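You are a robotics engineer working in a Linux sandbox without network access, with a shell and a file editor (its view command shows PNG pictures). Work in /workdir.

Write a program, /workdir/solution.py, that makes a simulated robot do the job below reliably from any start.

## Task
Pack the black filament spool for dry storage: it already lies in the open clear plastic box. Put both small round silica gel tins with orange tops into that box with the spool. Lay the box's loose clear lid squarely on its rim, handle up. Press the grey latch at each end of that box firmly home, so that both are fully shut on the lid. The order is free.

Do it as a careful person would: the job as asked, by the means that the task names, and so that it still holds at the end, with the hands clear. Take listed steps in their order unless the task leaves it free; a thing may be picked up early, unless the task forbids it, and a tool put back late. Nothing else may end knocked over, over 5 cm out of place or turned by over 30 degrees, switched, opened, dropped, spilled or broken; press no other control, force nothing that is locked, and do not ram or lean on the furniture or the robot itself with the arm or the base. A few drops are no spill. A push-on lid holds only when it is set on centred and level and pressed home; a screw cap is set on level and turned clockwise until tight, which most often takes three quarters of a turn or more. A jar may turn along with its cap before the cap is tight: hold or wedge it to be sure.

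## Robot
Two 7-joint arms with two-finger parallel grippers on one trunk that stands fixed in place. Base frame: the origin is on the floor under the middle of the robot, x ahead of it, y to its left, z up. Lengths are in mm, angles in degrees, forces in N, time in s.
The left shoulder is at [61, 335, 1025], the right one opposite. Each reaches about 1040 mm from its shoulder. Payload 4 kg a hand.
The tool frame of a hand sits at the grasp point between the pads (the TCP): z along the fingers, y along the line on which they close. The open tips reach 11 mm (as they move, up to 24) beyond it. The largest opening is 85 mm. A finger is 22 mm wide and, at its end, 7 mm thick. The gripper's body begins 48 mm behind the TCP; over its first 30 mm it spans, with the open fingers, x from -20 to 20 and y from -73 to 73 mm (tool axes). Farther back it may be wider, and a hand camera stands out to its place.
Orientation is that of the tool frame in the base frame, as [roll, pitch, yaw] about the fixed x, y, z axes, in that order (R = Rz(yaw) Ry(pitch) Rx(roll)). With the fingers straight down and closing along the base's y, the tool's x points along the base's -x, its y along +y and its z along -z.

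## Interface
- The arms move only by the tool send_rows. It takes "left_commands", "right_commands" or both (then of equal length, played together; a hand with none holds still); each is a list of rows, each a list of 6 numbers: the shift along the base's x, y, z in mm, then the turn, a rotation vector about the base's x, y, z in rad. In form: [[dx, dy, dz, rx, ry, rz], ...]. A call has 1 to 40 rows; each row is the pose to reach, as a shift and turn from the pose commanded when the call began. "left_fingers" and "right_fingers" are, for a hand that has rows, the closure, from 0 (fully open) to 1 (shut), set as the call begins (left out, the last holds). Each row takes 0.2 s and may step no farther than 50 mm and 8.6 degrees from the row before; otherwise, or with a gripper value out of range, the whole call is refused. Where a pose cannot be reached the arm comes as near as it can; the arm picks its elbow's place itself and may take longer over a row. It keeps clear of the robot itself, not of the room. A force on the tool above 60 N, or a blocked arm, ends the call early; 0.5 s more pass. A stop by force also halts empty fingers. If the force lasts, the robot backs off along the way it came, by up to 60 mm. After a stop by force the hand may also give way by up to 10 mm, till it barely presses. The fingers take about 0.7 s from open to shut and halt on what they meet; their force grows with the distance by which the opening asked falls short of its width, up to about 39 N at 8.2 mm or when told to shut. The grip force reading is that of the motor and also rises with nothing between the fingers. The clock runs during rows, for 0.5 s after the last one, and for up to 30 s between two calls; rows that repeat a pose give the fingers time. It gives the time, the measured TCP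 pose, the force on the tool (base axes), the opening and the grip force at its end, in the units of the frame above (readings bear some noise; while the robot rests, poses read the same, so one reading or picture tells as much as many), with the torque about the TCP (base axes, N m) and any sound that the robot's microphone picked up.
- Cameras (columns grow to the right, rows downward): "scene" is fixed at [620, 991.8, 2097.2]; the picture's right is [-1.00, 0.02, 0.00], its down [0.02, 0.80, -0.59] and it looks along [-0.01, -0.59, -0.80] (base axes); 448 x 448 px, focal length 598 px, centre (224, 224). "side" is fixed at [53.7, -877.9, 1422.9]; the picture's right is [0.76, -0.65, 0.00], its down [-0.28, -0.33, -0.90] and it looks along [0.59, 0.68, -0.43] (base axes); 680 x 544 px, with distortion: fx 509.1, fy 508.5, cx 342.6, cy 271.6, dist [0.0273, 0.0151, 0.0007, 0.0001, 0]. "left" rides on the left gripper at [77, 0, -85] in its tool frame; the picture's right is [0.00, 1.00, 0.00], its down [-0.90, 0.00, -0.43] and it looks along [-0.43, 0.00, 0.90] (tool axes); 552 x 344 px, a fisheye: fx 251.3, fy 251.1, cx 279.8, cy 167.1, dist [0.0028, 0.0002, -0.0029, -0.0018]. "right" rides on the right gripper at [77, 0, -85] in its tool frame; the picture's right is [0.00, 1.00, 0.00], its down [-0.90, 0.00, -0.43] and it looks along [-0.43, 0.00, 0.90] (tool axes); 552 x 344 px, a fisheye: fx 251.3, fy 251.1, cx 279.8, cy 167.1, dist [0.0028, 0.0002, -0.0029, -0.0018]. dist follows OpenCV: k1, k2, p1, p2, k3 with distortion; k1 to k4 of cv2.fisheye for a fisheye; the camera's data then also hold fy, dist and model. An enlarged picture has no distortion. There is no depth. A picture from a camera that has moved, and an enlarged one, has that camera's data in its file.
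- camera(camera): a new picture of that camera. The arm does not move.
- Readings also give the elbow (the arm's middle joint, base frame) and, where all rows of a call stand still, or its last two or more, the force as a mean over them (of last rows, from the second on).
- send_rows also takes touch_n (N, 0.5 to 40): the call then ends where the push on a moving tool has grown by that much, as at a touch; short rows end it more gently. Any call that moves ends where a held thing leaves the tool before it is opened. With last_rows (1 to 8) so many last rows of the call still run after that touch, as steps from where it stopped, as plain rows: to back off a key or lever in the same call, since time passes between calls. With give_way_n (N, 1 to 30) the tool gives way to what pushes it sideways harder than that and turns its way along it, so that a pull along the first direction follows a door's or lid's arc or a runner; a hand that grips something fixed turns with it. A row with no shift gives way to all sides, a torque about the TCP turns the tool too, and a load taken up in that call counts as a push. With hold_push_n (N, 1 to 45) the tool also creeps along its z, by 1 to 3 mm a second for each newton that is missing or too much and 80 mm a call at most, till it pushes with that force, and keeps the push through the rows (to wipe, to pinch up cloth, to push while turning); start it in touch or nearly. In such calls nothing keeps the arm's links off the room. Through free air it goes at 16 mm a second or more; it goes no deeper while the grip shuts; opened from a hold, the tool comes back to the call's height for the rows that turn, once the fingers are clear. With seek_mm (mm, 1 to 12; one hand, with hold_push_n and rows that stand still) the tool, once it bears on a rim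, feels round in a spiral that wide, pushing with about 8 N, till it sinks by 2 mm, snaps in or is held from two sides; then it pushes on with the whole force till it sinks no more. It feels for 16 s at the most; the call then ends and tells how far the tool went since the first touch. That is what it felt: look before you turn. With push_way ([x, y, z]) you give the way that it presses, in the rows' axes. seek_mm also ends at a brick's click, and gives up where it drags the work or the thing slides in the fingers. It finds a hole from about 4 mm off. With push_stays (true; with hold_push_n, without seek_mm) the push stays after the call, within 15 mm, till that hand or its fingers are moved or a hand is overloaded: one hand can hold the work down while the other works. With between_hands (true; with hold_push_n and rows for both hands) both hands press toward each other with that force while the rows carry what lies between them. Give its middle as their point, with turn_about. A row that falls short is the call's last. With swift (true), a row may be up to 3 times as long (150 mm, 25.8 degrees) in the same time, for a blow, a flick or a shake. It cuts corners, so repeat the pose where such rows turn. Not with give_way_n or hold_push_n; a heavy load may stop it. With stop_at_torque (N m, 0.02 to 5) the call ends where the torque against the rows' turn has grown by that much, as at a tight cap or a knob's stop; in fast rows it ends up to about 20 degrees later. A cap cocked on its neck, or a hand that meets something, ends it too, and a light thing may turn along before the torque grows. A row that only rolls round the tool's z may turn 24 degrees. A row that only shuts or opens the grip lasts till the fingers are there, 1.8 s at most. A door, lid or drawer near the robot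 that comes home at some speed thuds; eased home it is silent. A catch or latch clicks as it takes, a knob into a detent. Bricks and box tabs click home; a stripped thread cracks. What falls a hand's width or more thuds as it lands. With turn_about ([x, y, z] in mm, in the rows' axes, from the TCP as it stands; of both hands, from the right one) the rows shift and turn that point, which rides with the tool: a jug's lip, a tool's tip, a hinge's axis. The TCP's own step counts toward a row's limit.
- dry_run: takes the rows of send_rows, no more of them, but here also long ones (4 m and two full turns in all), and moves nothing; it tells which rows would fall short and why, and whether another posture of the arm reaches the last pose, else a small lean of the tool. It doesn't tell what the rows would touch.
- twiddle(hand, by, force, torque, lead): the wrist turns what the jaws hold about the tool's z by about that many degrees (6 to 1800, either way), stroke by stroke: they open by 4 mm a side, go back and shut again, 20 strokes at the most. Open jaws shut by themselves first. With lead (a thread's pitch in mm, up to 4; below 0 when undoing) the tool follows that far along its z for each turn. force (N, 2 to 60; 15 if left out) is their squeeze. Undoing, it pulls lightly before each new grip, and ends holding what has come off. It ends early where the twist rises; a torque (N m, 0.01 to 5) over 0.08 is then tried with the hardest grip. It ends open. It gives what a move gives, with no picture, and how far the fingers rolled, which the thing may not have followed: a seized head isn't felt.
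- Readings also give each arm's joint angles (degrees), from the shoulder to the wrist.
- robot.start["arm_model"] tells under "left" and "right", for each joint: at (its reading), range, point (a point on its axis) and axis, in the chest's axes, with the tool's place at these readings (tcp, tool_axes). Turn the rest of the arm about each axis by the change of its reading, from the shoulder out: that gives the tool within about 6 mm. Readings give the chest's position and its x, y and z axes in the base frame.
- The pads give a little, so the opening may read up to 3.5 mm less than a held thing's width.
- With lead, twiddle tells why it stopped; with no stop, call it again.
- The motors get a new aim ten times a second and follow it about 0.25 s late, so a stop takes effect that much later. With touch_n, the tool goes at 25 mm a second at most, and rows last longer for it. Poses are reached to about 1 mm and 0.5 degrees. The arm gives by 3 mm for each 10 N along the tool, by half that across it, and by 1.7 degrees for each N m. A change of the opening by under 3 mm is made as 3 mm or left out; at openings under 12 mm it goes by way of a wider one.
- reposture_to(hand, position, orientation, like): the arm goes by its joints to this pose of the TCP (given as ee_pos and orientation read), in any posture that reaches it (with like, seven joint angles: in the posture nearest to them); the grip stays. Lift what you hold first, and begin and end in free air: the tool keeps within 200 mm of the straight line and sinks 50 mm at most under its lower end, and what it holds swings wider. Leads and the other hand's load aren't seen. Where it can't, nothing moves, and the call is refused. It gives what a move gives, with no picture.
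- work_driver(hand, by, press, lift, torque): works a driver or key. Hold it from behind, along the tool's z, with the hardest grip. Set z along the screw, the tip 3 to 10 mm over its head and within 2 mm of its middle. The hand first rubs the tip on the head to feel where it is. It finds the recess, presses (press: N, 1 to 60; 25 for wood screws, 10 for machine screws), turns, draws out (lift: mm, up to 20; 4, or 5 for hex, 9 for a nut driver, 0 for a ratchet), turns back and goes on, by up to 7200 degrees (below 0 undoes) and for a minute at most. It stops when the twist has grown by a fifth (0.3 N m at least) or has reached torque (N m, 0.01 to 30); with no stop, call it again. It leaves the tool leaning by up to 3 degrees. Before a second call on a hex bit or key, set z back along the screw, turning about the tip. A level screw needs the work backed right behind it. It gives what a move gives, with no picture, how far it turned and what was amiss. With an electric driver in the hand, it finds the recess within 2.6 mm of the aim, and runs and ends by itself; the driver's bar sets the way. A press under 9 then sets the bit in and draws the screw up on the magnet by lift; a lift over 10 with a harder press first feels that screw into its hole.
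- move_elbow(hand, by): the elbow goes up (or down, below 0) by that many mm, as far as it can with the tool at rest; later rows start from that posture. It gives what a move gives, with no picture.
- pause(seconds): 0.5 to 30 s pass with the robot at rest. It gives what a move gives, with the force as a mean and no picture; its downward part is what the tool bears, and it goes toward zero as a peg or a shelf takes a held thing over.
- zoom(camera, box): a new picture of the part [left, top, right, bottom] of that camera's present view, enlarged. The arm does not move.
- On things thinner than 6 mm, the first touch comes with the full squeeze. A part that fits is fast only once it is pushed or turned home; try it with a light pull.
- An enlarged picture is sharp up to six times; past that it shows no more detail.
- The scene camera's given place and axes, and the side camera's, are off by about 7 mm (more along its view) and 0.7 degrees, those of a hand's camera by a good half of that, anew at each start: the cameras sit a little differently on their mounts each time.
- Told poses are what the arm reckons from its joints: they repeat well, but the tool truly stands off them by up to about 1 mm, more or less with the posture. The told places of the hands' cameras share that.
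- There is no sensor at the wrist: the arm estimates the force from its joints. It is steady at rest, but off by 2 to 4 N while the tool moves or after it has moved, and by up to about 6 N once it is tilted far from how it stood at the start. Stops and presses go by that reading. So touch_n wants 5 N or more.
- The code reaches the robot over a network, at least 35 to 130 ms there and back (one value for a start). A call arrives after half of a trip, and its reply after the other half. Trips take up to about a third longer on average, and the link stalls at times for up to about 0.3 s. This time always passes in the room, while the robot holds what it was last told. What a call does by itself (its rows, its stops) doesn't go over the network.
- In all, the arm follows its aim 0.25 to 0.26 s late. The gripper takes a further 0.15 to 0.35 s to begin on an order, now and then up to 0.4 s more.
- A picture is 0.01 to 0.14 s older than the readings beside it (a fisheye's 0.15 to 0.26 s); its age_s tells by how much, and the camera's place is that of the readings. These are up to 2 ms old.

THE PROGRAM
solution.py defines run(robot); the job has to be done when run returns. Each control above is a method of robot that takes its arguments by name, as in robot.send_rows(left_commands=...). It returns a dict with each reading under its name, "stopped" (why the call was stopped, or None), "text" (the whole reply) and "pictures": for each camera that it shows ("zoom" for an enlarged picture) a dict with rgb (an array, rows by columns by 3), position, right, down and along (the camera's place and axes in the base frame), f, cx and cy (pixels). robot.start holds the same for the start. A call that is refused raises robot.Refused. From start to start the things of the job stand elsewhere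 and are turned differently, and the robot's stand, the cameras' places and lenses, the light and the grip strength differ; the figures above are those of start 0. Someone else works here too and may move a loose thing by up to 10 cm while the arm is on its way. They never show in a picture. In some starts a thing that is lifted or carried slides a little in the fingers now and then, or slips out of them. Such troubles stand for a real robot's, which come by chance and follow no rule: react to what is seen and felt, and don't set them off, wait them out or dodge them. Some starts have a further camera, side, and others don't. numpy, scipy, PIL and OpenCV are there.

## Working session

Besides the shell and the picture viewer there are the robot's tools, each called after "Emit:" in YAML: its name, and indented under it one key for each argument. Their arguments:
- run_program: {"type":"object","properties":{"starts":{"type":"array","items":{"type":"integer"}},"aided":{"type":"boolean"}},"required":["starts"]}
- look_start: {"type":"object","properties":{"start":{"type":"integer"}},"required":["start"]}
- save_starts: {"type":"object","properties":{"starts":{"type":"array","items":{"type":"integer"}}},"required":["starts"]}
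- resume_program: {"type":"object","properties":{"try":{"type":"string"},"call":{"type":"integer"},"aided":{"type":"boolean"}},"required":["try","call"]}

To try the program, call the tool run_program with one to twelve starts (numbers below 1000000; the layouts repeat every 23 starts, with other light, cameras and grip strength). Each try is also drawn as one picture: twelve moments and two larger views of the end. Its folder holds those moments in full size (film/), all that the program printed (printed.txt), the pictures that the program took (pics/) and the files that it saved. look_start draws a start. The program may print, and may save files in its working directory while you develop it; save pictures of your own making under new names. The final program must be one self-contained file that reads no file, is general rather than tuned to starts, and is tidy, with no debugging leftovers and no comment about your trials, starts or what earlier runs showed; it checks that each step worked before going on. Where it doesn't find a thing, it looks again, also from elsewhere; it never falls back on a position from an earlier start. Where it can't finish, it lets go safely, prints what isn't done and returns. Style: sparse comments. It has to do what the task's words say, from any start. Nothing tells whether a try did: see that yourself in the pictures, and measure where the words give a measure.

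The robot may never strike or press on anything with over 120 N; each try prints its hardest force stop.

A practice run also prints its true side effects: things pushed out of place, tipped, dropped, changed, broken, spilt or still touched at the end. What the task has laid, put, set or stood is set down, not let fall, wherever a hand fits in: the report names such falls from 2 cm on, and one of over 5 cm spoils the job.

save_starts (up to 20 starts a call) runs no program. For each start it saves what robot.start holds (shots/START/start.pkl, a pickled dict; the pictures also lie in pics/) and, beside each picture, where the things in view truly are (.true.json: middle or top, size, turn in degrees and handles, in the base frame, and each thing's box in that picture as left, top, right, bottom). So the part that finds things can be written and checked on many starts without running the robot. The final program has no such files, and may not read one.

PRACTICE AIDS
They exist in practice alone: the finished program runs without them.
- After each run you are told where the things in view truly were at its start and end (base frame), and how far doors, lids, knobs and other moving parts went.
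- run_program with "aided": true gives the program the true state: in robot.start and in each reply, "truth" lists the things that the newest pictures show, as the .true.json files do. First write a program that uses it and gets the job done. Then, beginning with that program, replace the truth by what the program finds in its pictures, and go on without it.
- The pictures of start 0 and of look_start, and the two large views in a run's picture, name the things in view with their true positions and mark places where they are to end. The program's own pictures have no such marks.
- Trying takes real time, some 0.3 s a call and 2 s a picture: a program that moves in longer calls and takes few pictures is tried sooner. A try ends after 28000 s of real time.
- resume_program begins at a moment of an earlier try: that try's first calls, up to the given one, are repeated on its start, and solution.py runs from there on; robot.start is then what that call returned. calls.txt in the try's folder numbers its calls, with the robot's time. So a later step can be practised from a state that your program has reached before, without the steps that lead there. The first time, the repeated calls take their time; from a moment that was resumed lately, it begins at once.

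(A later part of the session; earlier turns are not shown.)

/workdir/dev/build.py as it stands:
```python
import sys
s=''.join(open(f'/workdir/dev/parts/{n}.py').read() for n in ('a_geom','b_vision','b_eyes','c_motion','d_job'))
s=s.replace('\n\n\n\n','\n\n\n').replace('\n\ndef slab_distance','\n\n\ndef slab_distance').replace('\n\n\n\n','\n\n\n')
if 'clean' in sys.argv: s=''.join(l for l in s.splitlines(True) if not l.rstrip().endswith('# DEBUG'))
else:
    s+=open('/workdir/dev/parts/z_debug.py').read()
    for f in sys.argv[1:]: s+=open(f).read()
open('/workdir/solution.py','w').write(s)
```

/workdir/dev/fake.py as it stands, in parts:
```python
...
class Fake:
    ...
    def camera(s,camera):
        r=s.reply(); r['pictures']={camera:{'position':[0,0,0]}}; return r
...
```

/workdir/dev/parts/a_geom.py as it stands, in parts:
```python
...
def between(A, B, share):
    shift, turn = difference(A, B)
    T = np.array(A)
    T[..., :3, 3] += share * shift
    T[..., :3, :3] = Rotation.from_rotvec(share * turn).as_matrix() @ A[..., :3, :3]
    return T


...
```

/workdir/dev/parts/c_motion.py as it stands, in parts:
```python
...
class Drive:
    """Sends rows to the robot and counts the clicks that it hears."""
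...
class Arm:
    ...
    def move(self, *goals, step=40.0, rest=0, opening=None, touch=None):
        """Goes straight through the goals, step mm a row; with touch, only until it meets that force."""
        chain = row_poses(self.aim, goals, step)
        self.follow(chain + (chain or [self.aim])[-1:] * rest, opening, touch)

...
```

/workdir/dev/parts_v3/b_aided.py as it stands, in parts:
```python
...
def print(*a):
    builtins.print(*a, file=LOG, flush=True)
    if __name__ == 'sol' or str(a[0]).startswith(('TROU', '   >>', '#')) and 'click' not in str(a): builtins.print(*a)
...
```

Emit:
run_program:
  starts: [112,113,114,115,116,117,118,119,120,121,122,123]

```text
start 112: the program ran to its end; ended at 335 s after 141 calls; force stops 0; side effects: none; picture: runs/035_start112/film.png
truly, at the start (base frame, mm): silica gel tin middle [532.0, 259.0, 751.0], turned 96.0 degrees; low storage box top [750.0, 100.0, 744.0], turned 0.0 degrees; silica gel tin middle [530.0, 380.0, 751.0], turned -90.0 degrees; low storage box lid middle [730.0, -400.0, 765.0], turned -90.0 degrees; low storage box rim top [750.0, 100.0, 980.0], turned 0.0 degrees; low storage box front latch middle [750.0, -182.0, 950.0], turned to 70.0 degrees (shut 0.0, open 70.0); low storage box back latch middle [750.0, 382.0, 950.0], turned to 70.0 degrees (shut 0.0, open 70.0)
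truly, at the end (base frame, mm): silica gel tin middle [727.0, 199.0, 755.0], turned 110.0 degrees; low storage box top [750.0, 99.0, 744.0], turned 0.0 degrees; silica gel tin middle [801.0, 199.0, 755.0], turned -50.0 degrees; low storage box lid middle [749.0, 100.0, 993.0], turned 0.0 degrees; low storage box rim top [750.0, 99.0, 980.0], turned 0.0 degrees; low storage box front latch middle [749.0, -154.0, 972.0], turned to 0.0 degrees (shut 0.0, open 70.0); low storage box back latch middle [750.0, 352.0, 972.0], turned to 0.0 degrees (shut 0.0, open 70.0); mouse middle [730.0, 625.0, 761.0], turned -65.0 degrees; mouse mat middle [775.0, 585.0, 741.0], turned -87.0 degrees; shaft coupler middle [1016.0, -464.0, 949.0], turned -90.0 degrees; shaft coupler middle [1019.0, -498.0, 949.0], turned -107.0 degrees; bed spring middle [1014.0, -461.0, 884.0], turned -97.0 degrees; filament spool middle [759.0, -9.0, 775.0], turned 0.0 degrees; bed spring middle [1013.0, -487.0, 884.0], turned -87.0 degrees; orange organiser top row left drawer middle [1054.0, -498.0, 948.0], slid to 0.0 (shut 0.0, open 80.0); bed spring middle [1013.0, -514.0, 884.0], turned -87.0 degrees
truly, parts that move: low storage box front latch turns from 0 (shut) to 70 (open) degrees: 70 at the start, -0 to 70 on the way, 0 at the end; low storage box back latch turns from 0 (shut) to 70 (open) degrees: 70 at the start, -0 to 70 on the way, 0 at the end; mouse wheel turns from 0 (shut) to 360 (open) degrees: 0 at the start, 0 to 0 on the way, 0 at the end; keyboard right key slides from 0 (shut) to 4 (open) mm: -0 at the start, -0 to -0 on the way, -0 at the end; keyboard down key slides from 0 (shut) to 4 (open) mm: -0 at the start, -0 to -0 on the way, -0 at the end; left desk unit top drawer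 slides from 0 (shut) to 400 (open) mm: 0 at the start, 0 to 0 on the way, 0 at the end; left desk unit fourth drawer slides from 0 (shut) to 400 (open) mm: 0 at the start, 0 to 0 on the way, 0 at the end; orange organiser top row left drawer slides from 0 (shut) to 80 (open) mm: 0 at the start, 0 to 0 on the way, 0 at the end

start 113: the program ran to its end; ended at 409 s after 175 calls; force stops 0; side effects: none; picture: runs/035_start113/film.png
truly, at the start (base frame, mm): silica gel tin middle [532.0, 286.0, 751.0], turned 4.0 degrees; low storage box top [750.0, 100.0, 744.0], turned 0.0 degrees; silica gel tin middle [530.0, 380.0, 751.0], turned -90.0 degrees; low storage box lid middle [730.0, -400.0, 765.0], turned -90.0 degrees; low storage box rim top [750.0, 100.0, 980.0], turned 0.0 degrees; low storage box front latch middle [750.0, -182.0, 950.0], turned to 70.0 degrees (shut 0.0, open 70.0); low storage box back latch middle [750.0, 382.0, 950.0], turned to 70.0 degrees (shut 0.0, open 70.0)
truly, at the end (base frame, mm): silica gel tin middle [751.0, 172.0, 755.0], turned 1.0 degrees; low storage box top [750.0, 99.0, 744.0], turned 0.0 degrees; silica gel tin middle [826.0, 198.0, 755.0], turned -59.0 degrees; low storage box lid middle [749.0, 101.0, 993.0], turned 0.0 degrees; low storage box rim top [750.0, 99.0, 980.0], turned 0.0 degrees; low storage box front latch middle [750.0, -154.0, 972.0], turned to 0.0 degrees (shut 0.0, open 70.0); low storage box back latch middle [750.0, 352.0, 972.0], turned to 0.0 degrees (shut 0.0, open 70.0); mouse middle [730.0, 625.0, 761.0], turned -65.0 degrees; mouse mat middle [775.0, 585.0, 741.0], turned -87.0 degrees; shaft coupler middle [1016.0, -464.0, 949.0], turned -90.0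 degrees; shaft coupler middle [1019.0, -498.0, 949.0], turned -107.0 degrees; bed spring middle [1014.0, -461.0, 884.0], turned -97.0 degrees; filament spool middle [760.0, -9.0, 775.0], turned 0.0 degrees; bed spring middle [1013.0, -487.0, 884.0], turned -87.0 degrees; orange organiser top row left drawer middle [1054.0, -498.0, 948.0], slid to 0.0 (shut 0.0, open 80.0); bed spring middle [1013.0, -514.0, 884.0], turned -87.0 degrees
truly, parts that move: low storage box front latch turns from 0 (shut) to 70 (open) degrees: 70 at the start, -0 to 70 on the way, 0 at the end; low storage box back latch turns from 0 (shut) to 70 (open) degrees: 70 at the start, -0 to 70 on the way, 0 at the end; mouse wheel turns from 0 (shut) to 360 (open) degrees: 0 at the start, 0 to 0 on the way, 0 at the end; keyboard right key slides from 0 (shut) to 4 (open) mm: -0 at the start, -0 to -0 on the way, -0 at the end; keyboard down key slides from 0 (shut) to 4 (open) mm: -0 at the start, -0 to -0 on the way, -0 at the end; portal printer print head slides from -135 (shut) to 135 (open) mm: -110 at the start, -110 to -110 on the way, -110 at the end; portal printer power switch slides from 0 (shut) to 14 (open) mm: 0 at the start, 0 to 0 on the way, 0 at the end; left desk unit top drawer slides from 0 (shut) to 400 (open) mm: 0 at the start, 0 to 0 on the way, 0 at the end
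44 The left hand missed its grip.
80 The left arm stopped: stopped in row 10 (left hand): the held thing left the tool; the commanded pose is now the measured one.

start 114: the program ran to its end; ended at 340 s after 140 calls; force stops 0; side effects: none; picture: runs/035_start114/film.png
truly, at the start (base frame, mm): silica gel tin middle [530.0, 450.0, 751.0], turned -90.0 degrees; low storage box top [750.0, 100.0, 744.0], turned 0.0 degrees; silica gel tin middle [538.0, 303.0, 751.0], turned 59.0 degrees; low storage box lid middle [730.0, -400.0, 765.0], turned -90.0 degrees; low storage box rim top [750.0, 100.0, 980.0], turned 0.0 degrees; low storage box front latch middle [750.0, -182.0, 950.0], turned to 70.0 degrees (shut 0.0, open 70.0); low storage box back latch middle [750.0, 382.0, 950.0], turned to 70.0 degrees (shut 0.0, open 70.0)
truly, at the end (base frame, mm): silica gel tin middle [802.0, 199.0, 755.0], turned -99.0 degrees; low storage box top [751.0, 99.0, 744.0], turned 0.0 degrees; silica gel tin middle [728.0, 198.0, 755.0], turned -1.0 degrees; low storage box lid middle [750.0, 100.0, 993.0], turned 0.0 degrees; low storage box rim top [751.0, 99.0, 980.0], turned 0.0 degrees; low storage box front latch middle [752.0, -154.0, 972.0], turned to 0.0 degrees (shut 0.0, open 70.0); low storage box back latch middle [750.0, 352.0, 972.0], turned to 0.0 degrees (shut 0.0, open 70.0); mouse middle [730.0, 625.0, 761.0], turned -65.0 degrees; mouse mat middle [775.0, 585.0, 741.0], turned -87.0 degrees; shaft coupler middle [1016.0, -464.0, 949.0], turned -90.0 degrees; shaft coupler middle [1019.0, -498.0, 949.0], turned -107.0 degrees; bed spring middle [1014.0, -461.0, 884.0], turned -97.0 degrees; filament spool middle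 [761.0, -9.0, 775.0], turned 0.0 degrees; bed spring middle [1013.0, -487.0, 884.0], turned -87.0 degrees; orange organiser top row left drawer middle [1054.0, -498.0, 948.0], slid to 0.0 (shut 0.0, open 80.0); bed spring middle [1013.0, -514.0, 884.0], turned -87.0 degrees
truly, parts that move: low storage box front latch turns from 0 (shut) to 70 (open) degrees: 70 at the start, -0 to 70 on the way, 0 at the end; low storage box back latch turns from 0 (shut) to 70 (open) degrees: 70 at the start, -0 to 70 on the way, 0 at the end; mouse wheel turns from 0 (shut) to 360 (open) degrees: 0 at the start, 0 to 0 on the way, 0 at the end; keyboard right key slides from 0 (shut) to 4 (open) mm: -0 at the start, -0 to -0 on the way, -0 at the end; keyboard down key slides from 0 (shut) to 4 (open) mm: -0 at the start, -0 to -0 on the way, -0 at the end; left desk unit top drawer slides from 0 (shut) to 400 (open) mm: 0 at the start, 0 to 0 on the way, 0 at the end; left desk unit fourth drawer slides from 0 (shut) to 400 (open) mm: 0 at the start, 0 to 0 on the way, 0 at the end; desk light power switch slides from 0 (shut) to 14 (open) mm: 14 at the start, 14 to 14 on the way, 14 at the end

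start 115: the program ran to its end; ended at 379 s after 153 calls; force stops 0; side effects: none; picture: runs/035_start115/film.png
truly, at the start (base frame, mm): silica gel tin middle [584.0, 492.0, 751.0], turned 89.0 degrees; low storage box top [800.0, 100.0, 744.0], turned 0.0 degrees; silica gel tin middle [581.0, 275.0, 751.0], turned 94.0 degrees; low storage box lid middle [780.0, -400.0, 765.0], turned -90.0 degrees; low storage box rim top [800.0, 100.0, 980.0], turned 0.0 degrees; low storage box front latch middle [800.0, -182.0, 950.0], turned to 70.0 degrees (shut 0.0, open 70.0); low storage box back latch middle [800.0, 382.0, 950.0], turned to 70.0 degrees (shut 0.0, open 70.0)
truly, at the end (base frame, mm): silica gel tin middle [829.0, 201.0, 755.0], turned 75.0 degrees; low storage box top [803.0, 100.0, 744.0], turned 0.0 degrees; silica gel tin middle [779.0, 150.0, 755.0], turned 42.0 degrees; low storage box lid middle [803.0, 102.0, 993.0], turned 0.0 degrees; low storage box rim top [803.0, 100.0, 980.0], turned 0.0 degrees; low storage box front latch middle [804.0, -153.0, 972.0], turned to 0.0 degrees (shut 0.0, open 70.0); low storage box back latch middle [802.0, 353.0, 972.0], turned to 0.0 degrees (shut 0.0, open 70.0); shaft coupler middle [1066.0, -464.0, 949.0], turned -90.0 degrees; mouse middle [780.0, 625.0, 761.0], turned -65.0 degrees; mouse mat middle [825.0, 585.0, 741.0], turned -87.0 degrees; shaft coupler middle [1069.0, -498.0, 949.0], turned -107.0 degrees; bed spring middle [1064.0, -461.0, 884.0], turned -97.0 degrees; filament spool middle [813.0, -8.0, 775.0], turned 0.0 degrees; bed spring middle [1063.0, -487.0, 884.0], turned -87.0 degrees; orange organiser top row left drawer middle [1104.0, -498.0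, 948.0], slid to 0.0 (shut 0.0, open 80.0); low storage box middle [803.0, 100.0, 860.0], turned 0.0 degrees
truly, parts that move: low storage box front latch turns from 0 (shut) to 70 (open) degrees: 70 at the start, -0 to 70 on the way, 0 at the end; low storage box back latch turns from 0 (shut) to 70 (open) degrees: 70 at the start, -0 to 70 on the way, 0 at the end; mouse wheel turns from 0 (shut) to 360 (open) degrees: 0 at the start, 0 to 0 on the way, -0 at the end; office chair seat turns from 0 (shut) to 360 (open) degrees: -0 at the start, -0 to -0 on the way, -0 at the end; keyboard right key slides from 0 (shut) to 4 (open) mm: -0 at the start, -0 to -0 on the way, -0 at the end; keyboard down key slides from 0 (shut) to 4 (open) mm: -0 at the start, -0 to -0 on the way, -0 at the end; left desk unit top drawer slides from 0 (shut) to 400 (open) mm: 0 at the start, 0 to 0 on the way, 0 at the end; left desk unit fourth drawer slides from 0 (shut) to 400 (open) mm: 0 at the start, 0 to 0 on the way, 0 at the end
126 The left hand missed its grip.
371 The right arm fell short of its goal.

start 116: the program ran to its end; ended at 367 s after 154 calls; force stops 0; side effects: none; picture: runs/035_start116/film.png
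truly, at the start (base frame, mm): silica gel tin middle [530.0, 450.0, 751.0], turned -90.0 degrees; low storage box top [750.0, 100.0, 744.0], turned 0.0 degrees; silica gel tin middle [538.0, 295.0, 751.0], turned -108.0 degrees; low storage box lid middle [715.0, -397.0, 765.0], turned -87.0 degrees; low storage box rim top [750.0, 100.0, 980.0], turned 0.0 degrees; low storage box front latch middle [750.0, -182.0, 950.0], turned to 70.0 degrees (shut 0.0, open 70.0); low storage box back latch middle [750.0, 382.0, 950.0], turned to 70.0 degrees (shut 0.0, open 70.0)
truly, at the end (base frame, mm): silica gel tin middle [824.0, 201.0, 755.0], turned -133.0 degrees; low storage box top [750.0, 101.0, 744.0], turned 0.0 degrees; silica gel tin middle [749.0, 150.0, 755.0], turned -147.0 degrees; low storage box lid middle [751.0, 103.0, 993.0], turned 0.0 degrees; low storage box rim top [750.0, 101.0, 980.0], turned 0.0 degrees; low storage box front latch middle [750.0, -152.0, 972.0], turned to 0.0 degrees (shut 0.0, open 70.0); low storage box back latch middle [749.0, 354.0, 972.0], turned to 0.0 degrees (shut 0.0, open 70.0); shaft coupler middle [1016.0, -464.0, 949.0], turned -90.0 degrees; mouse middle [730.0, 625.0, 761.0], turned -65.0 degrees; mouse mat middle [775.0, 585.0, 741.0], turned -87.0 degrees; bed spring middle [1014.0, -461.0, 884.0], turned -97.0 degrees; bed spring middle [1013.0, -487.0, 884.0], turned -87.0 degrees; orange organiser top row left drawer middle [1054.0, -498.0, 948.0], slid to 0.0 (shut 0.0, open 80.0); bed spring middle [1013.0, -514.0, 884.0], turned -87.0 degrees; filament spool middle [760.0, -7.0, 775.0], turned 0.0 degrees; orange organiser second row left drawer middle [1054.0, -498.0, 886.0], slid to 0.0 (shut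 0.0, open 80.0)
truly, parts that move: low storage box front latch turns from 0 (shut) to 70 (open) degrees: 70 at the start, 0 to 70 on the way, 0 at the end; low storage box back latch turns from 0 (shut) to 70 (open) degrees: 70 at the start, -0 to 70 on the way, 0 at the end; mouse wheel turns from 0 (shut) to 360 (open) degrees: 0 at the start, 0 to 0 on the way, -0 at the end; keyboard right key slides from 0 (shut) to 4 (open) mm: -0 at the start, -0 to -0 on the way, -0 at the end; keyboard down key slides from 0 (shut) to 4 (open) mm: -0 at the start, -0 to -0 on the way, -0 at the end; portal printer print head slides from -135 (shut) to 135 (open) mm: -110 at the start, -110 to -110 on the way, -110 at the end; portal printer power switch slides from 0 (shut) to 14 (open) mm: 0 at the start, 0 to 0 on the way, 0 at the end; orange organiser top row right drawer slides from 0 (shut) to 80 (open) mm: 0 at the start, 0 to 0 on the way, 0 at the end
76 The tin is not where it was seen.

start 117: the program ran to its end; ended at 348 s after 141 calls; force stops 0; side effects: none; picture: runs/035_start117/film.png
truly, at the start (base frame, mm): silica gel tin middle [530.0, 450.0, 751.0], turned -90.0 degrees; low storage box top [750.0, 100.0, 744.0], turned 0.0 degrees; silica gel tin middle [536.0, 292.0, 751.0], turned 82.0 degrees; low storage box lid middle [730.0, -400.0, 765.0], turned -90.0 degrees; low storage box rim top [750.0, 100.0, 980.0], turned 0.0 degrees; low storage box front latch middle [750.0, -182.0, 950.0], turned to 70.0 degrees (shut 0.0, open 70.0); low storage box back latch middle [750.0, 382.0, 950.0], turned to 70.0 degrees (shut 0.0, open 70.0)
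truly, at the end (base frame, mm): silica gel tin middle [727.0, 202.0, 755.0], turned -90.0 degrees; low storage box top [751.0, 99.0, 744.0], turned 0.0 degrees; silica gel tin middle [800.0, 200.0, 755.0], turned 76.0 degrees; low storage box lid middle [751.0, 101.0, 993.0], turned 0.0 degrees; low storage box rim top [751.0, 99.0, 980.0], turned 0.0 degrees; low storage box front latch middle [751.0, -154.0, 972.0], turned to 0.0 degrees (shut 0.0, open 70.0); low storage box back latch middle [750.0, 352.0, 972.0], turned to 0.0 degrees (shut 0.0, open 70.0); shaft coupler middle [1016.0, -464.0, 949.0], turned -90.0 degrees; mouse middle [730.0, 625.0, 761.0], turned -65.0 degrees; mouse mat middle [775.0, 585.0, 741.0], turned -87.0 degrees; shaft coupler middle [1019.0, -498.0, 949.0], turned -107.0 degrees; bed spring middle [1014.0, -461.0, 884.0], turned -97.0 degrees; bed spring middle [1013.0, -487.0, 884.0], turned -87.0 degrees; orange organiser top row left drawer middle [1054.0, -498.0, 948.0], slid to 0.0 (shut 0.0, open 80.0); bed spring middle [1013.0, -514.0, 884.0], turned -87.0 degrees; filament spool middle [761.0, -9.0, 775.0], turned 0.0 degrees
truly, parts that move: low storage box front latch turns from 0 (shut) to 70 (open) degrees: 70 at the start, -0 to 70 on the way, 0 at the end; low storage box back latch turns from 0 (shut) to 70 (open) degrees: 70 at the start, -0 to 70 on the way, 0 at the end; mouse wheel turns from 0 (shut) to 360 (open) degrees: 0 at the start, 0 to 0 on the way, 0 at the end; keyboard right key slides from 0 (shut) to 4 (open) mm: -0 at the start, -0 to -0 on the way, -0 at the end; keyboard down key slides from 0 (shut) to 4 (open) mm: -0 at the start, -0 to -0 on the way, -0 at the end; left desk unit top drawer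 slides from 0 (shut) to 400 (open) mm: 0 at the start, 0 to 0 on the way, 0 at the end; left desk unit fourth drawer slides from 0 (shut) to 400 (open) mm: 0 at the start, 0 to 0 on the way, 0 at the end; desk light power switch slides from 0 (shut) to 14 (open) mm: 14 at the start, 14 to 14 on the way, 14 at the end

start 118: the program ran to its end; ended at 340 s after 139 calls; force stops 0; side effects: none; picture: runs/035_start118/film.png
truly, at the start (base frame, mm): silica gel tin middle [530.0, 450.0, 751.0], turned -90.0 degrees; low storage box top [750.0, 100.0, 744.0], turned 0.0 degrees; silica gel tin middle [536.0, 323.0, 751.0], turned -68.0 degrees; low storage box lid middle [702.0, -414.0, 765.0], turned -95.0 degrees; low storage box rim top [750.0, 100.0, 980.0], turned 0.0 degrees; low storage box front latch middle [750.0, -182.0, 950.0], turned to 70.0 degrees (shut 0.0, open 70.0); low storage box back latch middle [750.0, 382.0, 950.0], turned to 70.0 degrees (shut 0.0, open 70.0)
truly, at the end (base frame, mm): silica gel tin middle [800.0, 222.0, 755.0], turned -83.0 degrees; low storage box top [749.0, 97.0, 744.0], turned 0.0 degrees; silica gel tin middle [725.0, 197.0, 755.0], turned -75.0 degrees; low storage box lid middle [749.0, 99.0, 993.0], turned 0.0 degrees; low storage box rim top [749.0, 97.0, 980.0], turned 0.0 degrees; low storage box front latch middle [750.0, -156.0, 972.0], turned to 0.0 degrees (shut 0.0, open 70.0); low storage box back latch middle [749.0, 351.0, 972.0], turned to 0.0 degrees (shut 0.0, open 70.0); shaft coupler middle [1016.0, -464.0, 949.0], turned -90.0 degrees; mouse middle [730.0, 625.0, 761.0], turned -65.0 degrees; mouse mat middle [775.0, 585.0, 741.0], turned -87.0 degrees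; shaft coupler middle [1019.0, -498.0, 949.0], turned -107.0 degrees; bed spring middle [1014.0, -461.0, 884.0], turned -97.0 degrees; bed spring middle [1013.0, -487.0, 884.0], turned -87.0 degrees; orange organiser top row left drawer middle [1054.0, -498.0, 948.0], slid to 0.0 (shut 0.0, open 80.0); bed spring middle [1013.0, -514.0, 884.0], turned -87.0 degrees; filament spool middle [759.0, -11.0, 775.0], turned 0.0 degrees
truly, parts that move: low storage box front latch turns from 0 (shut) to 70 (open) degrees: 70 at the start, -0 to 70 on the way, 0 at the end; low storage box back latch turns from 0 (shut) to 70 (open) degrees: 70 at the start, -0 to 70 on the way, 0 at the end; keyboard right key slides from 0 (shut) to 4 (open) mm: -0 at the start, -0 to -0 on the way, -0 at the end; keyboard down key slides from 0 (shut) to 4 (open) mm: -0 at the start, -0 to -0 on the way, -0 at the end; mouse wheel turns from 0 (shut) to 360 (open) degrees: 0 at the start, 0 to 0 on the way, 0 at the end; left desk unit top drawer slides from 0 (shut) to 400 (open) mm: 0 at the start, 0 to 0 on the way, 0 at the end; left desk unit fourth drawer slides from 0 (shut) to 400 (open) mm: 0 at the start, 0 to 0 on the way, 0 at the end; desk light power switch slides from 0 (shut) to 14 (open) mm: 14 at the start, 14 to 14 on the way, 14 at the end
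280 The right arm could not change its posture: it found no way there; nothing moved.

start 119: the program ran to its end; ended at 305 s after 133 calls; force stops 0; side effects: none; picture: runs/035_start119/film.png
truly, at the start (base frame, mm): silica gel tin middle [92.0, 658.0, 751.0], turned -45.0 degrees; low storage box top [495.0, 566.0, 744.0], turned 45.0 degrees; silica gel tin middle [195.0, 559.0, 751.0], turned -41.0 degrees; low storage box lid middle [834.0, 198.0, 765.0], turned -45.0 degrees; low storage box rim top [495.0, 566.0, 980.0], turned 45.0 degrees; low storage box front latch middle [694.0, 366.0, 950.0], turned to 70.0 degrees (shut 0.0, open 70.0); low storage box back latch middle [295.0, 765.0, 950.0], turned to 70.0 degrees (shut 0.0, open 70.0)
truly, at the end (base frame, mm): silica gel tin middle [370.0, 622.0, 755.0], turned -60.0 degrees; silica gel tin middle [424.0, 675.0, 755.0], turned 0.0 degrees; low storage box lid middle [493.0, 567.0, 993.0], turned 45.0 degrees; low storage box rim top [494.0, 567.0, 980.0], turned 45.0 degrees; low storage box front latch middle [673.0, 388.0, 972.0], turned to 0.0 degrees (shut 0.0, open 70.0); low storage box back latch middle [315.0, 746.0, 972.0], turned to 0.0 degrees (shut 0.0, open 70.0); mouse middle [109.0, 923.0, 761.0], turned -20.0 degrees; mouse mat middle [169.0, 926.0, 741.0], turned -42.0 degrees; shaft coupler middle [1082.0, 356.0, 949.0], turned -45.0 degrees; filament spool middle [577.0, 497.0, 775.0], turned 45.0 degrees; shaft coupler middle [1108.0, 334.0, 949.0], turned -62.0 degrees; bed spring middle [1078.0, 356.0, 884.0], turned -52.0 degrees; bed spring middle [1096.0, 337.0, 884.0], turned -42.0 degrees
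truly, parts that move: low storage box front latch turns from 0 (shut) to 70 (open) degrees: 70 at the start, -0 to 70 on the way, 0 at the end; low storage box back latch turns from 0 (shut) to 70 (open) degrees: 70 at the start, 0 to 70 on the way, 0 at the end; mouse wheel turns from 0 (shut) to 360 (open) degrees: 0 at the start, 0 to 0 on the way, -0 at the end; keyboard right key slides from 0 (shut) to 4 (open) mm: -0 at the start, -0 to -0 on the way, -0 at the end; keyboard down key slides from 0 (shut) to 4 (open) mm: -0 at the start, -0 to -0 on the way, -0 at the end; left desk unit top drawer slides from 0 (shut) to 400 (open) mm: 0 at the start, 0 to 0 on the way, 0 at the end; left desk unit fourth drawer slides from 0 (shut) to 400 (open) mm: 0 at the start, 0 to 0 on the way, 0 at the end; middle desk unit top drawer slides from 0 (shut) to 400 (open) mm: 0 at the start, 0 to 0 on the way, 0 at the end

start 120: the program ran to its end; ended at 330 s after 138 calls; force stops 0; side effects: none; picture: runs/035_start120/film.png
truly, at the start (base frame, mm): silica gel tin middle [533.0, 556.0, 751.0], turned 92.0 degrees; low storage box top [750.0, 100.0, 744.0], turned 0.0 degrees; silica gel tin middle [530.0, 380.0, 751.0], turned -90.0 degrees; low storage box lid middle [730.0, -400.0, 765.0], turned -90.0 degrees; low storage box rim top [750.0, 100.0, 980.0], turned 0.0 degrees; low storage box front latch middle [750.0, -182.0, 950.0], turned to 70.0 degrees (shut 0.0, open 70.0); low storage box back latch middle [750.0, 382.0, 950.0], turned to 70.0 degrees (shut 0.0, open 70.0)
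truly, at the end (base frame, mm): silica gel tin middle [801.0, 224.0, 755.0], turned 90.0 degrees; low storage box top [750.0, 99.0, 744.0], turned 0.0 degrees; silica gel tin middle [726.0, 197.0, 755.0], turned -86.0 degrees; low storage box lid middle [749.0, 100.0, 993.0], turned 0.0 degrees; low storage box rim top [750.0, 99.0, 980.0], turned 0.0 degrees; low storage box front latch middle [751.0, -155.0, 972.0], turned to 0.0 degrees (shut 0.0, open 70.0); low storage box back latch middle [750.0, 352.0, 972.0], turned to 0.0 degrees (shut 0.0, open 70.0); shaft coupler middle [1017.0, -464.0, 949.0], turned -90.0 degrees; mouse middle [730.0, 625.0, 761.0], turned -65.0 degrees; mouse mat middle [775.0, 585.0, 741.0], turned -87.0 degrees; shaft coupler middle [1019.0, -498.0, 949.0], turned -107.0 degrees; bed spring middle [1014.0, -461.0, 884.0], turned -97.0 degrees; bed spring middle [1013.0, -487.0, 884.0], turned -87.0 degrees; orange organiser top row left drawer middle [1054.0, -498.0, 948.0], slid to 0.0 (shut 0.0, open 80.0); bed spring middle [1013.0, -514.0, 884.0], turned -87.0 degrees; filament spool middle [760.0, -9.0, 775.0], turned 0.0 degrees
truly, parts that move: low storage box front latch turns from 0 (shut) to 70 (open) degrees: 70 at the start, -0 to 70 on the way, 0 at the end; low storage box back latch turns from 0 (shut) to 70 (open) degrees: 70 at the start, -0 to 70 on the way, 0 at the end; desk light power switch slides from 0 (shut) to 14 (open) mm: 14 at the start, 14 to 14 on the way, 14 at the end; keyboard right key slides from 0 (shut) to 4 (open) mm: -0 at the start, -0 to -0 on the way, -0 at the end; keyboard down key slides from 0 (shut) to 4 (open) mm: -0 at the start, -0 to -0 on the way, -0 at the end; office chair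 seat turns from 0 (shut) to 360 (open) degrees: -0 at the start, -0 to -0 on the way, -0 at the end; keyboard left key slides from 0 (shut) to 4 (open) mm: -0 at the start, -0 to -0 on the way, -0 at the end; keyboard up key slides from 0 (shut) to 4 (open) mm: -0 at the start, -0 to -0 on the way, -0 at the end

start 121: the program ran to its end; ended at 342 s after 135 calls; force stops 0; side effects: none; picture: runs/035_start121/film.png
truly, at the start (base frame, mm): silica gel tin middle [530.0, 477.0, 751.0], turned -82.0 degrees; low storage box top [750.0, 100.0, 744.0], turned 0.0 degrees; silica gel tin middle [530.0, 380.0, 751.0], turned -90.0 degrees; low storage box lid middle [730.0, -400.0, 765.0], turned -90.0 degrees; low storage box rim top [750.0, 100.0, 980.0], turned 0.0 degrees; low storage box front latch middle [750.0, -182.0, 950.0], turned to 70.0 degrees (shut 0.0, open 70.0); low storage box back latch middle [750.0, 382.0, 950.0], turned to 70.0 degrees (shut 0.0, open 70.0)
truly, at the end (base frame, mm): silica gel tin middle [801.0, 225.0, 755.0], turned -96.0 degrees; low storage box top [751.0, 98.0, 744.0], turned 0.0 degrees; silica gel tin middle [727.0, 199.0, 755.0], turned -75.0 degrees; low storage box lid middle [750.0, 100.0, 993.0], turned 0.0 degrees; low storage box rim top [751.0, 98.0, 980.0], turned 0.0 degrees; low storage box front latch middle [751.0, -155.0, 972.0], turned to 0.0 degrees (shut 0.0, open 70.0); low storage box back latch middle [750.0, 351.0, 972.0], turned to 0.0 degrees (shut 0.0, open 70.0); shaft coupler middle [1016.0, -464.0, 949.0], turned -90.0 degrees; mouse middle [730.0, 625.0, 761.0], turned -65.0 degrees; mouse mat middle [775.0, 585.0, 741.0], turned -87.0 degrees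; shaft coupler middle [1019.0, -498.0, 949.0], turned -107.0 degrees; bed spring middle [1014.0, -461.0, 884.0], turned -97.0 degrees; bed spring middle [1013.0, -487.0, 884.0], turned -87.0 degrees; orange organiser top row left drawer middle [1054.0, -498.0, 948.0], slid to 0.0 (shut 0.0, open 80.0); bed spring middle [1013.0, -514.0, 884.0], turned -87.0 degrees; filament spool middle [761.0, -10.0, 775.0], turned 0.0 degrees
truly, parts that move: low storage box front latch turns from 0 (shut) to 70 (open) degrees: 70 at the start, -0 to 70 on the way, 0 at the end; low storage box back latch turns from 0 (shut) to 70 (open) degrees: 70 at the start, -0 to 70 on the way, 0 at the end; desk light power switch slides from 0 (shut) to 14 (open) mm: 14 at the start, 14 to 14 on the way, 14 at the end; office chair seat turns from 0 (shut) to 360 (open) degrees: -0 at the start, -0 to -0 on the way, -0 at the end; keyboard right key slides from 0 (shut) to 4 (open) mm: -0 at the start, -0 to -0 on the way, -0 at the end; keyboard down key slides from 0 (shut) to 4 (open) mm: -0 at the start, -0 to -0 on the way, -0 at the end; mouse wheel turns from 0 (shut) to 360 (open) degrees: 0 at the start, 0 to 0 on the way, 0 at the end; left desk unit top drawer slides from 0 (shut) to 400 (open) mm: 0 at the start, 0 to 0 on the way, 0 at the end

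start 122: the program ran to its end; ended at 400 s after 168 calls; force stops 0; side effects: none; picture: runs/035_start122/film.png
truly, at the start (base frame, mm): silica gel tin middle [530.0, 450.0, 751.0], turned -90.0 degrees; low storage box top [750.0, 100.0, 744.0], turned 0.0 degrees; silica gel tin middle [532.0, 327.0, 751.0], turned -26.0 degrees; low storage box lid middle [730.0, -400.0, 765.0], turned -90.0 degrees; low storage box rim top [750.0, 100.0, 980.0], turned 0.0 degrees; low storage box front latch middle [750.0, -182.0, 950.0], turned to 70.0 degrees (shut 0.0, open 70.0); low storage box back latch middle [750.0, 382.0, 950.0], turned to 70.0 degrees (shut 0.0, open 70.0)
truly, at the end (base frame, mm): silica gel tin middle [726.0, 223.0, 755.0], turned -133.0 degrees; low storage box top [748.0, 98.0, 744.0], turned 0.0 degrees; silica gel tin middle [749.0, 147.0, 755.0], turned -40.0 degrees; low storage box lid middle [748.0, 100.0, 993.0], turned 0.0 degrees; low storage box rim top [748.0, 98.0, 980.0], turned 0.0 degrees; low storage box front latch middle [748.0, -155.0, 972.0], turned to 0.0 degrees (shut 0.0, open 70.0); low storage box back latch middle [749.0, 351.0, 972.0], turned to 0.0 degrees (shut 0.0, open 70.0); shaft coupler middle [1016.0, -464.0, 949.0], turned -90.0 degrees; mouse middle [730.0, 625.0, 761.0], turned -65.0 degrees; mouse mat middle [775.0, 585.0, 741.0], turned -87.0 degrees; shaft coupler middle [1019.0, -498.0, 949.0], turned -107.0 degrees; bed spring middle [1014.0, -461.0, 884.0], turned -97.0 degrees; bed spring middle [1013.0, -487.0, 884.0], turned -87.0 degrees; orange organiser top row left drawer middle [1054.0, -498.0, 948.0], slid to 0.0 (shut 0.0, open 80.0); bed spring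 middle [1013.0, -514.0, 884.0], turned -87.0 degrees; filament spool middle [758.0, -10.0, 775.0], turned 0.0 degrees
truly, parts that move: low storage box front latch turns from 0 (shut) to 70 (open) degrees: 70 at the start, -0 to 70 on the way, 0 at the end; low storage box back latch turns from 0 (shut) to 70 (open) degrees: 70 at the start, -0 to 70 on the way, 0 at the end; mouse wheel turns from 0 (shut) to 360 (open) degrees: 0 at the start, 0 to 0 on the way, -0 at the end; keyboard right key slides from 0 (shut) to 4 (open) mm: -0 at the start, -0 to -0 on the way, -0 at the end; keyboard down key slides from 0 (shut) to 4 (open) mm: -0 at the start, -0 to -0 on the way, -0 at the end; left desk unit top drawer slides from 0 (shut) to 400 (open) mm: 0 at the start, 0 to 0 on the way, 0 at the end; left desk unit fourth drawer slides from 0 (shut) to 400 (open) mm: 0 at the start, 0 to 0 on the way, 0 at the end; left desk unit middle drawer slides from 0 (shut) to 400 (open) mm: 0 at the start, 0 to 0 on the way, 0 at the end
74 The fingers met something on their way to the tin.

start 123: the program ran to its end; ended at 404 s after 172 calls; force stops 0; side effects: none; picture: runs/035_start123/film.png
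truly, at the start (base frame, mm): silica gel tin middle [530.0, 500.0, 751.0], turned -90.0 degrees; low storage box top [750.0, 150.0, 744.0], turned 0.0 degrees; silica gel tin middle [530.0, 430.0, 751.0], turned -90.0 degrees; low storage box lid middle [700.0, -337.0, 765.0], turned -94.0 degrees; low storage box rim top [750.0, 150.0, 980.0], turned 0.0 degrees; low storage box front latch middle [750.0, -132.0, 950.0], turned to 70.0 degrees (shut 0.0, open 70.0); low storage box back latch middle [750.0, 432.0, 950.0], turned to 70.0 degrees (shut 0.0, open 70.0)
truly, at the end (base frame, mm): silica gel tin middle [801.0, 246.0, 755.0], turned -133.0 degrees; low storage box top [751.0, 146.0, 744.0], turned 1.0 degrees; silica gel tin middle [727.0, 245.0, 755.0], turned -73.0 degrees; low storage box lid middle [751.0, 146.0, 993.0], turned 1.0 degrees; low storage box rim top [751.0, 146.0, 980.0], turned 1.0 degrees; low storage box front latch middle [754.0, -107.0, 972.0], turned to 0.0 degrees (shut 0.0, open 70.0); low storage box back latch middle [748.0, 399.0, 972.0], turned to 0.0 degrees (shut 0.0, open 70.0); mouse middle [730.0, 675.0, 761.0], turned -65.0 degrees; mouse mat middle [775.0, 635.0, 741.0], turned -87.0 degrees; shaft coupler middle [1016.0, -414.0, 949.0], turned -90.0 degrees; shaft coupler middle [1019.0, -448.0, 949.0], turned -107.0 degrees; bed spring middle [1014.0, -411.0, 884.0], turned -97.0 degrees; filament spool middle [762.0, 38.0, 775.0], turned 1.0 degrees; bed spring middle [1013.0, -437.0, 884.0], turned -87.0 degrees; orange organiser top row left drawer middle [1054.0, -448.0, 948.0], slid to 0.0 (shut 0.0, open 80.0); bed spring middle [1013.0, -464.0, 884.0], turned -87.0 degrees
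truly, parts that move: low storage box front latch turns from 0 (shut) to 70 (open) degrees: 70 at the start, -0 to 70 on the way, 0 at the end; low storage box back latch turns from 0 (shut) to 70 (open) degrees: 70 at the start, -0 to 70 on the way, 0 at the end; mouse wheel turns from 0 (shut) to 360 (open) degrees: 0 at the start, 0 to 0 on the way, 0 at the end; office chair seat turns from 0 (shut) to 360 (open) degrees: -0 at the start, -0 to -0 on the way, -0 at the end; keyboard right key slides from 0 (shut) to 4 (open) mm: -0 at the start, -0 to -0 on the way, -0 at the end; keyboard down key slides from 0 (shut) to 4 (open) mm: -0 at the start, -0 to -0 on the way, -0 at the end; left desk unit top drawer slides from 0 (shut) to 400 (open) mm: 0 at the start, 0 to 0 on the way, 0 at the end; left desk unit fourth drawer slides from 0 (shut) to 400 (open) mm: 0 at the start, 0 to 0 on the way, 0 at the end
47 The left hand missed its grip.
198 The left arm stopped: stopped in row 4 (left hand): the held thing left the tool; the commanded pose is now the measured one.
```

```bash
cd /workdir/runs; show(){ echo "== $1"; awk -v a=$2 -v b=$3 '$1>=a && $1<=b' 035_start$1/log.txt | grep -v 'view \|box seen\|box fit' | cut -c1-170; }; show 113 20 100; show 115 100 150; show 116 55 100
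```

```text
== 113
   23 look#3 call 8 study_box.views left
   23 tins [[[530 379] 0.41] [[532 285] 0.40] [[515 413] 0.10]]
   23 tins [[[992 -419] 0.15] [[534 285] 0.12] [[1086 -68] 0.11] [[1084 -368] 0.08]]
   23 tins [[[531 378] 0.32] [[976 -207] 0.08]]
   23 tin route left 24.4 None [[<525.8 382.9 767.0 |-45.0> 30.0] [<684.3 494.9 767.0 |-15.0> 30.0]]
   33 look#4 call 10 move_tin.follow_box scene
   33 follow 0.80 0.80 1.50
   36 look#5 call 12 pack_tins.move_tin left
   36 tins [[[530 380] 0.59]]
   42 grasp 42.5 <525.7 384.8 767.1 |-44.7> [-0.73 -3.1 0.05]
   44 PRINT The left hand missed its grip.
   53 look#6 call 19 study_box.views left
   53 tins [[[530 285] 0.37] [[548 354] 0.12] [[522 325] 0.11] [[920 -310] 0.09]]
   53 look#7 call 20 survey_tins.tin_guesses scene
   53 tins [[[537 366] 0.47] [[521 296] 0.45] [[671 -519] 0.12]]
   58 look#8 call 22 survey_tins.views left
   58 tins [[[548 354] 0.49] [[531 285] 0.48]]
   58 tin route left 44.0 None [[<543.7 361.0 766.4 |-60.0> 40.0] [<682.7 496.1 766.4 |-15.0> 40.0]]
   67 look#9 call 24 move_tin.follow_box scene
   67 follow 0.80 0.80 1.23
   70 look#10 call 26 pack_tins.move_tin left
   70 tins [[[549 356] 0.56]]
   76 grasp 47.6 <544.7 362.2 766.5 |-60.0> [-0.48 -2.82 -0.47]
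   80   >> call 30 [] stopped in row 10 (left hand): the held thing left the tool; the commanded pose 
   80 PRINT The left arm stopped: stopped in row 10 (left hand): the held thing left the tool; the commanded pose is now the measured one.
   91 look#11 call 36 study_box.views left
   91 tins [[[530 285] 0.38]]
   91 look#12 call 37 survey_tins.tin_guesses scene
   91 tins [[[612 440] 0.52] [[521 296] 0.45] [[672 -518] 0.11]]
   96 look#13 call 39 survey_tins.views left
   96 tins [[[623 429] 0.52] [[532 285] 0.45]]
   96 patch [598 256] 0.70 6.4 15.8 -88 0.84
   96 tin route left 33.8 None [[<615.6 430.5 766.4 |-15.0> 40.0] [<682.6 495.6 766.4 |-15.0> 40.0]]
== 115
  102 look#12 call 42 study_box.views left
  102 tins [[[828 202] 0.45] [[579 275] 0.36] [[973 -313] 0.08]]
  102 tin route left 64 [54 26.5 85 98 -56 70 73] [[<573.6 278.0 767.0 |-30.0> 30.0] [<732.5 497.4 767.0 |-15.0> 30.0]]
  114 look#13 call 45 move_tin.follow_box scene
  114 follow 0.83 0.83 1.07
  117 look#14 call 47 pack_tins.move_tin left
  117 tins [[[580 275] 0.57]]
  123 grasp 42.5 <575.4 278.0 766.9 |-29.9> [-0.45 1.85 1.76]
  126 PRINT The left hand missed its grip.
  133 look#15 call 54 study_box.views left
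  133 tins [[[607 216] 0.44] [[830 202] 0.41] [[964 -264] 0.09]]
  133 tin route left 80 None [[<599.1 217.7 766.4 |-15.0> 40.0] [<730.5 497.4 766.4 |-15.0> 40.0]]
  142 look#16 call 56 move_tin.follow_box scene
  142 follow 0.83 0.83 0.92
  145 look#17 call 58 pack_tins.move_tin left
  145 tins [[[606 216] 0.55]]
== 116
   64 look#8 call 26 study_box.views left
   64 tins [[[532 295] 0.25]]
   64 look#9 call 27 survey_tins.tin_guesses scene
   64 tins [[[710 493] 0.50] [[559 295] 0.42] [[702 -570] 0.11]]
   69 look#10 call 29 survey_tins.views left
   69 tins [[[689 494] 0.50] [[535 296] 0.12] [[860 800] 0.08]]
   69 tin route left 13.5 None [[<684.7 494.7 766.9 |-15.0> 20.0] [<793.9 223.0 770.9 |15.0> 20.0]]
   73 look#11 call 31 move_tin.follow_box scene
   73 follow 0.51 0.51 4.2
   76 look#12 call 33 pack_tins.move_tin left
   76 tins [[[754 522] 0.43]]
   76 PRINT The tin is not where it was seen.
   84 look#13 call 37 study_box.views left
   84 tins [[[533 295] 0.26]]
   84 look#14 call 38 survey_tins.tin_guesses scene
   84 tins [[[559 295] 0.40] [[702 -569] 0.14] [[773 515] 0.09]]
   90 look#15 call 40 survey_tins.views right
   90 tins []
   90 look#16 call 41 survey_tins.tin_guesses side
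   90 tins [[[541 300] 0.11] [[761 536] 0.10]]
   94 look#17 call 43 survey_tins.views left
   94 tins [[[753 521] 0.54]]
   94 tin route left 9.3 None [[<747.0 519.9 767.0 |7.5> 30.0] [<817.5 200.1 771.0 |-15.0> 30.0]]
   97 look#18 call 45 move_tin.follow_box scene
   97 follow 0.56 0.56 1.55
  100 look#19 call 47 pack_tins.move_tin left
  100 tins [[[753 521] 0.61]]
```

```bash
cd /workdir/runs; show(){ echo "== $1"; awk -v a=$2 -v b=$3 '$1>=a && $1<=b' 035_start$1/log.txt | grep -v 'view \|box seen\|box fit' | cut -c1-170; }; show 122 42 130; show 123 20 75; show 123 180 240; show 115 320 400; show 118 260 345
```

```text
== 122
   42 grasp 48.1 <527.7 449.3 765.6 |-0.1> [1.05 -0.86 0.67]
   48 placed 48.1 [-0.08 0.58 2.72] [-1.80 -1.80 6.7]
   58 look#6 call 22 study_box.views left
   58 tins [[[529 327] 0.31] [[919 -316] 0.09]]
   58 look#7 call 23 survey_tins.tin_guesses scene
   58 tins [[[639 534] 0.22] [[519 358] 0.17] [[1095 106] 0.08] [[1097 -38.3] 0.08] [[987 -453] 0.08]]
   64 look#8 call 25 survey_tins.views left
   64 tins [[[650 494] 0.54] [[579 234] 0.09]]
   64 tin route left 2.99 None [[<647.5 493.9 765.9 |-7.5> 10.0] [<723.1 200.1 769.9 |-15.0> 10.0]]
   67 look#9 call 27 move_tin.follow_box scene
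   67 follow 0.68 0.68 3.8
   70 look#10 call 29 pack_tins.move_tin left
   70 tins [[[649 495] 0.62]]
   74   >> call 30 [] stopped in row 11 (left hand): the force on the tool changed by as much as was a
   74 PRINT The fingers met something on their way to the tin.
   83 look#11 call 34 study_box.views left
   83 tins [[[529 327] 0.32]]
   83 look#12 call 35 survey_tins.tin_guesses scene
   83 tins [[[613 463] 0.23] [[519 358] 0.16] [[1095 106] 0.08] [[1097 -38.6] 0.08]]
   88 look#13 call 37 survey_tins.views left
   88 tins [[[624 426] 0.53] [[531 326] 0.50] [[891 374] 0.16]]
   88 tin route left 53 None [[<621.4 429.3 766.9 |135.0> 20.0] [<646.0 497.1 766.9 |135.0> 20.0]]
  100 look#14 call 39 move_tin.follow_box scene
  100 follow 0.68 0.68 3.9
  103 look#15 call 41 pack_tins.move_tin left
  103 tins [[[627 423] 0.60] [[558 455] 0.14] [[559 408] 0.09]]
  110 grasp 47.2 <624.0 424.9 766.8 |134.8> [0.16 -0.25 1.33]
  115 placed 47.2 [-0.58 -1.09 0.15] [0.60 -0.90 3.5]
  129 look#16 call 52 study_box.views left
  129 tins [[[528 327] 0.32] [[919 -316] 0.08]]
  129 look#17 call 53 survey_tins.tin_guesses scene
  129 tins [[[633 536] 0.22] [[519 358] 0.17] [[1096 105] 0.09] [[1097 -38.5] 0.08]]
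== 123
   23 look#3 call 8 study_box.views left
   23 tins [[[526 430] 0.19] [[522 -130] 0.13]]
   23 tins [[[1070 -114] 0.13]]
   23 tins [[[529 428] 0.35] [[529 499] 0.29]]
   23 tin route left 41.2 [28.9 39.7 88 78 -38.8 88 -7.9] [[<528.2 496.7 765.9 |60.0> 10.0] [<647.1 544.0 765.9 |0.0> 10.0]]
   35 look#4 call 11 move_tin.follow_box scene
   35 follow 0.50 0.50 9.6
   38 look#5 call 13 pack_tins.move_tin left
   38 tins [[[530 500] 0.60] [[548 464] 0.09]]
   44 grasp 42.5 <528.1 498.1 765.9 |60.0> [1.17 -0.56 -2.05]
   47 PRINT The left hand missed its grip.
   56 look#6 call 20 study_box.views left
   56 tins []
   56 look#7 call 21 survey_tins.tin_guesses scene
   56 tins [[[553 519] 0.43] [[543 420] 0.38] [[741 93] 0.12] [[944 -424] 0.12] [[987 -423] 0.09]]
   62 look#8 call 23 survey_tins.views left
   62 tins [[[530 430] 0.53] [[541 528] 0.51]]
   62 patch [607 361] 0.80 5.0 6.7 175 0.70
   62 tin route left 26.0 None [[<538.1 525.3 766.9 |45.0> 20.0] [<685.1 543.8 766.9 |0.0> 20.0]]
   69 look#9 call 25 move_tin.follow_box scene
   69 follow 0.55 0.55 8.3
   73 look#10 call 27 pack_tins.move_tin left
   73 tins [[[541 528] 0.61]]
== 123
  182 look#24 call 76 survey_tins.views left
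  182 tins [[[649 543] 0.57] [[802 241] 0.22] [[973 347] 0.19] [[644 840] 0.10]]
  182 tin route left 6.0 None [[<647.7 541.6 765.9 |52.5> 10.0] [<722.2 248.0 769.9 |15.0> 10.0]]
  186 look#25 call 78 move_tin.follow_box scene
  186 follow 0.39 0.42 144
  189 look#26 call 80 pack_tins.move_tin left
  189 tins [[[648 542] 0.65]]
  195 grasp 48.0 <647.7 541.0 766.5 |52.3> [0.91 -0.54 -0.62]
  198   >> call 84 [] stopped in row 4 (left hand): the held thing left the tool; the commanded pose i
  198 PRINT The left arm stopped: stopped in row 4 (left hand): the held thing left the tool; the commanded pose is now the measured one.
  210 look#27 call 90 study_box.views left
  210 tins [[[802 249] 0.45]]
  210 look#28 call 91 survey_tins.tin_guesses scene
  210 tins [[[642 546] 0.49] [[987 -425] 0.11] [[942 -424] 0.10] [[741 94] 0.10]]
  215 look#29 call 93 survey_tins.views left
  215 tins [[[628 556] 0.56] [[339 851] 0.10] [[803 241] 0.10]]
  215 tin route left 1.51 None [[<626.0 555.7 765.9 |22.5> 10.0] [<722.9 248.4 769.9 |15.0> 10.0]]
  218 look#30 call 95 move_tin.follow_box scene
  218 follow 0.42 0.42 9.6
  221 look#31 call 97 pack_tins.move_tin left
  221 tins [[[627 556] 0.65]]
  228 grasp 48.0 <624.8 554.6 766.7 |22.4> [0.78 0.03 0.68]
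  235 look#32 call 102 move_tin.follow_box scene
  235 follow 0.49 0.49 9.5
  240 placed 48.0 [-0.18 -0.23 -1.38] [1.50 0.00 -2.80]
== 115
  322 look#36 call 126 study_closed_box.views right
  322 lid on box <798.9 102.9 740.0 |0.1> <3.3 0.6 225.6 |0.7> 1.13 0.82 0.53 6.6 {-1: 70, 1: 70}
  322 latch route left 39.1 [-2.76 55 71 64 -106 97 94]
  332 latch route right 10.4 None
  336 look#37 call 130 press_latches.follow_box scene
  336 follow 0.69 0.69 2.39
  349   >> call 135 ['heard: click'] None
  353   >> call 136 ['heard: click'] None
  366 press [16.9 20.8] 0.34 2
  371 PRINT The right arm fell short of its goal.
  379 cpu 47.2
== 118
  267 seat 8 [-0.78 -1.42 0.00] 9.7
  280 look#32 call 110 study_closed_box.views right
  280 PRINT The right arm could not change its posture: it found no way there; nothing moved.
  282 look#33 call 112 study_closed_box.views right
  294 look#34 call 115 study_closed_box.views right
  294 lid on box <750.2 99.5 740.0 |-0.1> <-1.1 -1.0 226.9 |0.0> 0.48 0.89 0.64 1.61 {-1: 70, 1: 70}
  294 latch route left 34.3 [-5.3 43.6 55 75 -91 90 103]
  302 latch route right 10.2 None
  306 look#35 call 119 press_latches.follow_box scene
  306 follow 0.56 0.56 3.1
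  319   >> call 124 ['heard: click'] None
  323   >> call 125 ['heard: click'] None
  335 press [16.1 22.9] -2.31 2
  340 cpu 37.9
```

```bash
cd /workdir/dev; sed -n 10,18p ../runs/035_start123/calls.txt; cat > e_at.py <<'E'

def run(robot):
    np.set_printoptions(suppress=True, precision=1, legacy='1.25')
    d = Drive(robot); L = Arm(d, 'left')
    def show(tag):
        r = robot.camera(camera='left')
        builtins.print(tag, r['t'], L.at[:3, 3], L.width, L.force, [(o.get('centre') or o.get('top')) for o in r.get('truth', []) if 'tin' in o['name']])
    show('start')
    pick = L.aim.copy(); pick[:3, 3] = (528.1, 498.1, 765.9)
    top = L.aim
    for s in (0.3, 0.6, 0.8, 1):
        L.move(between(top, pick, s), step=10, touch=12); show(s)
    L.move(rest=6, opening=60); show('60')
    L.move(rest=6, opening=42.5); show('shut')
E
python3 build.py e_at.py
```

```text
10 35.0 s send_rows
11 35.1 s camera
12 38.2 s send_rows
13 38.3 s camera
14 42.0 s send_rows
15 44.4 s send_rows
16 46.9 s send_rows
17 51.4 s send_rows
18 52.2 s send_rows
```

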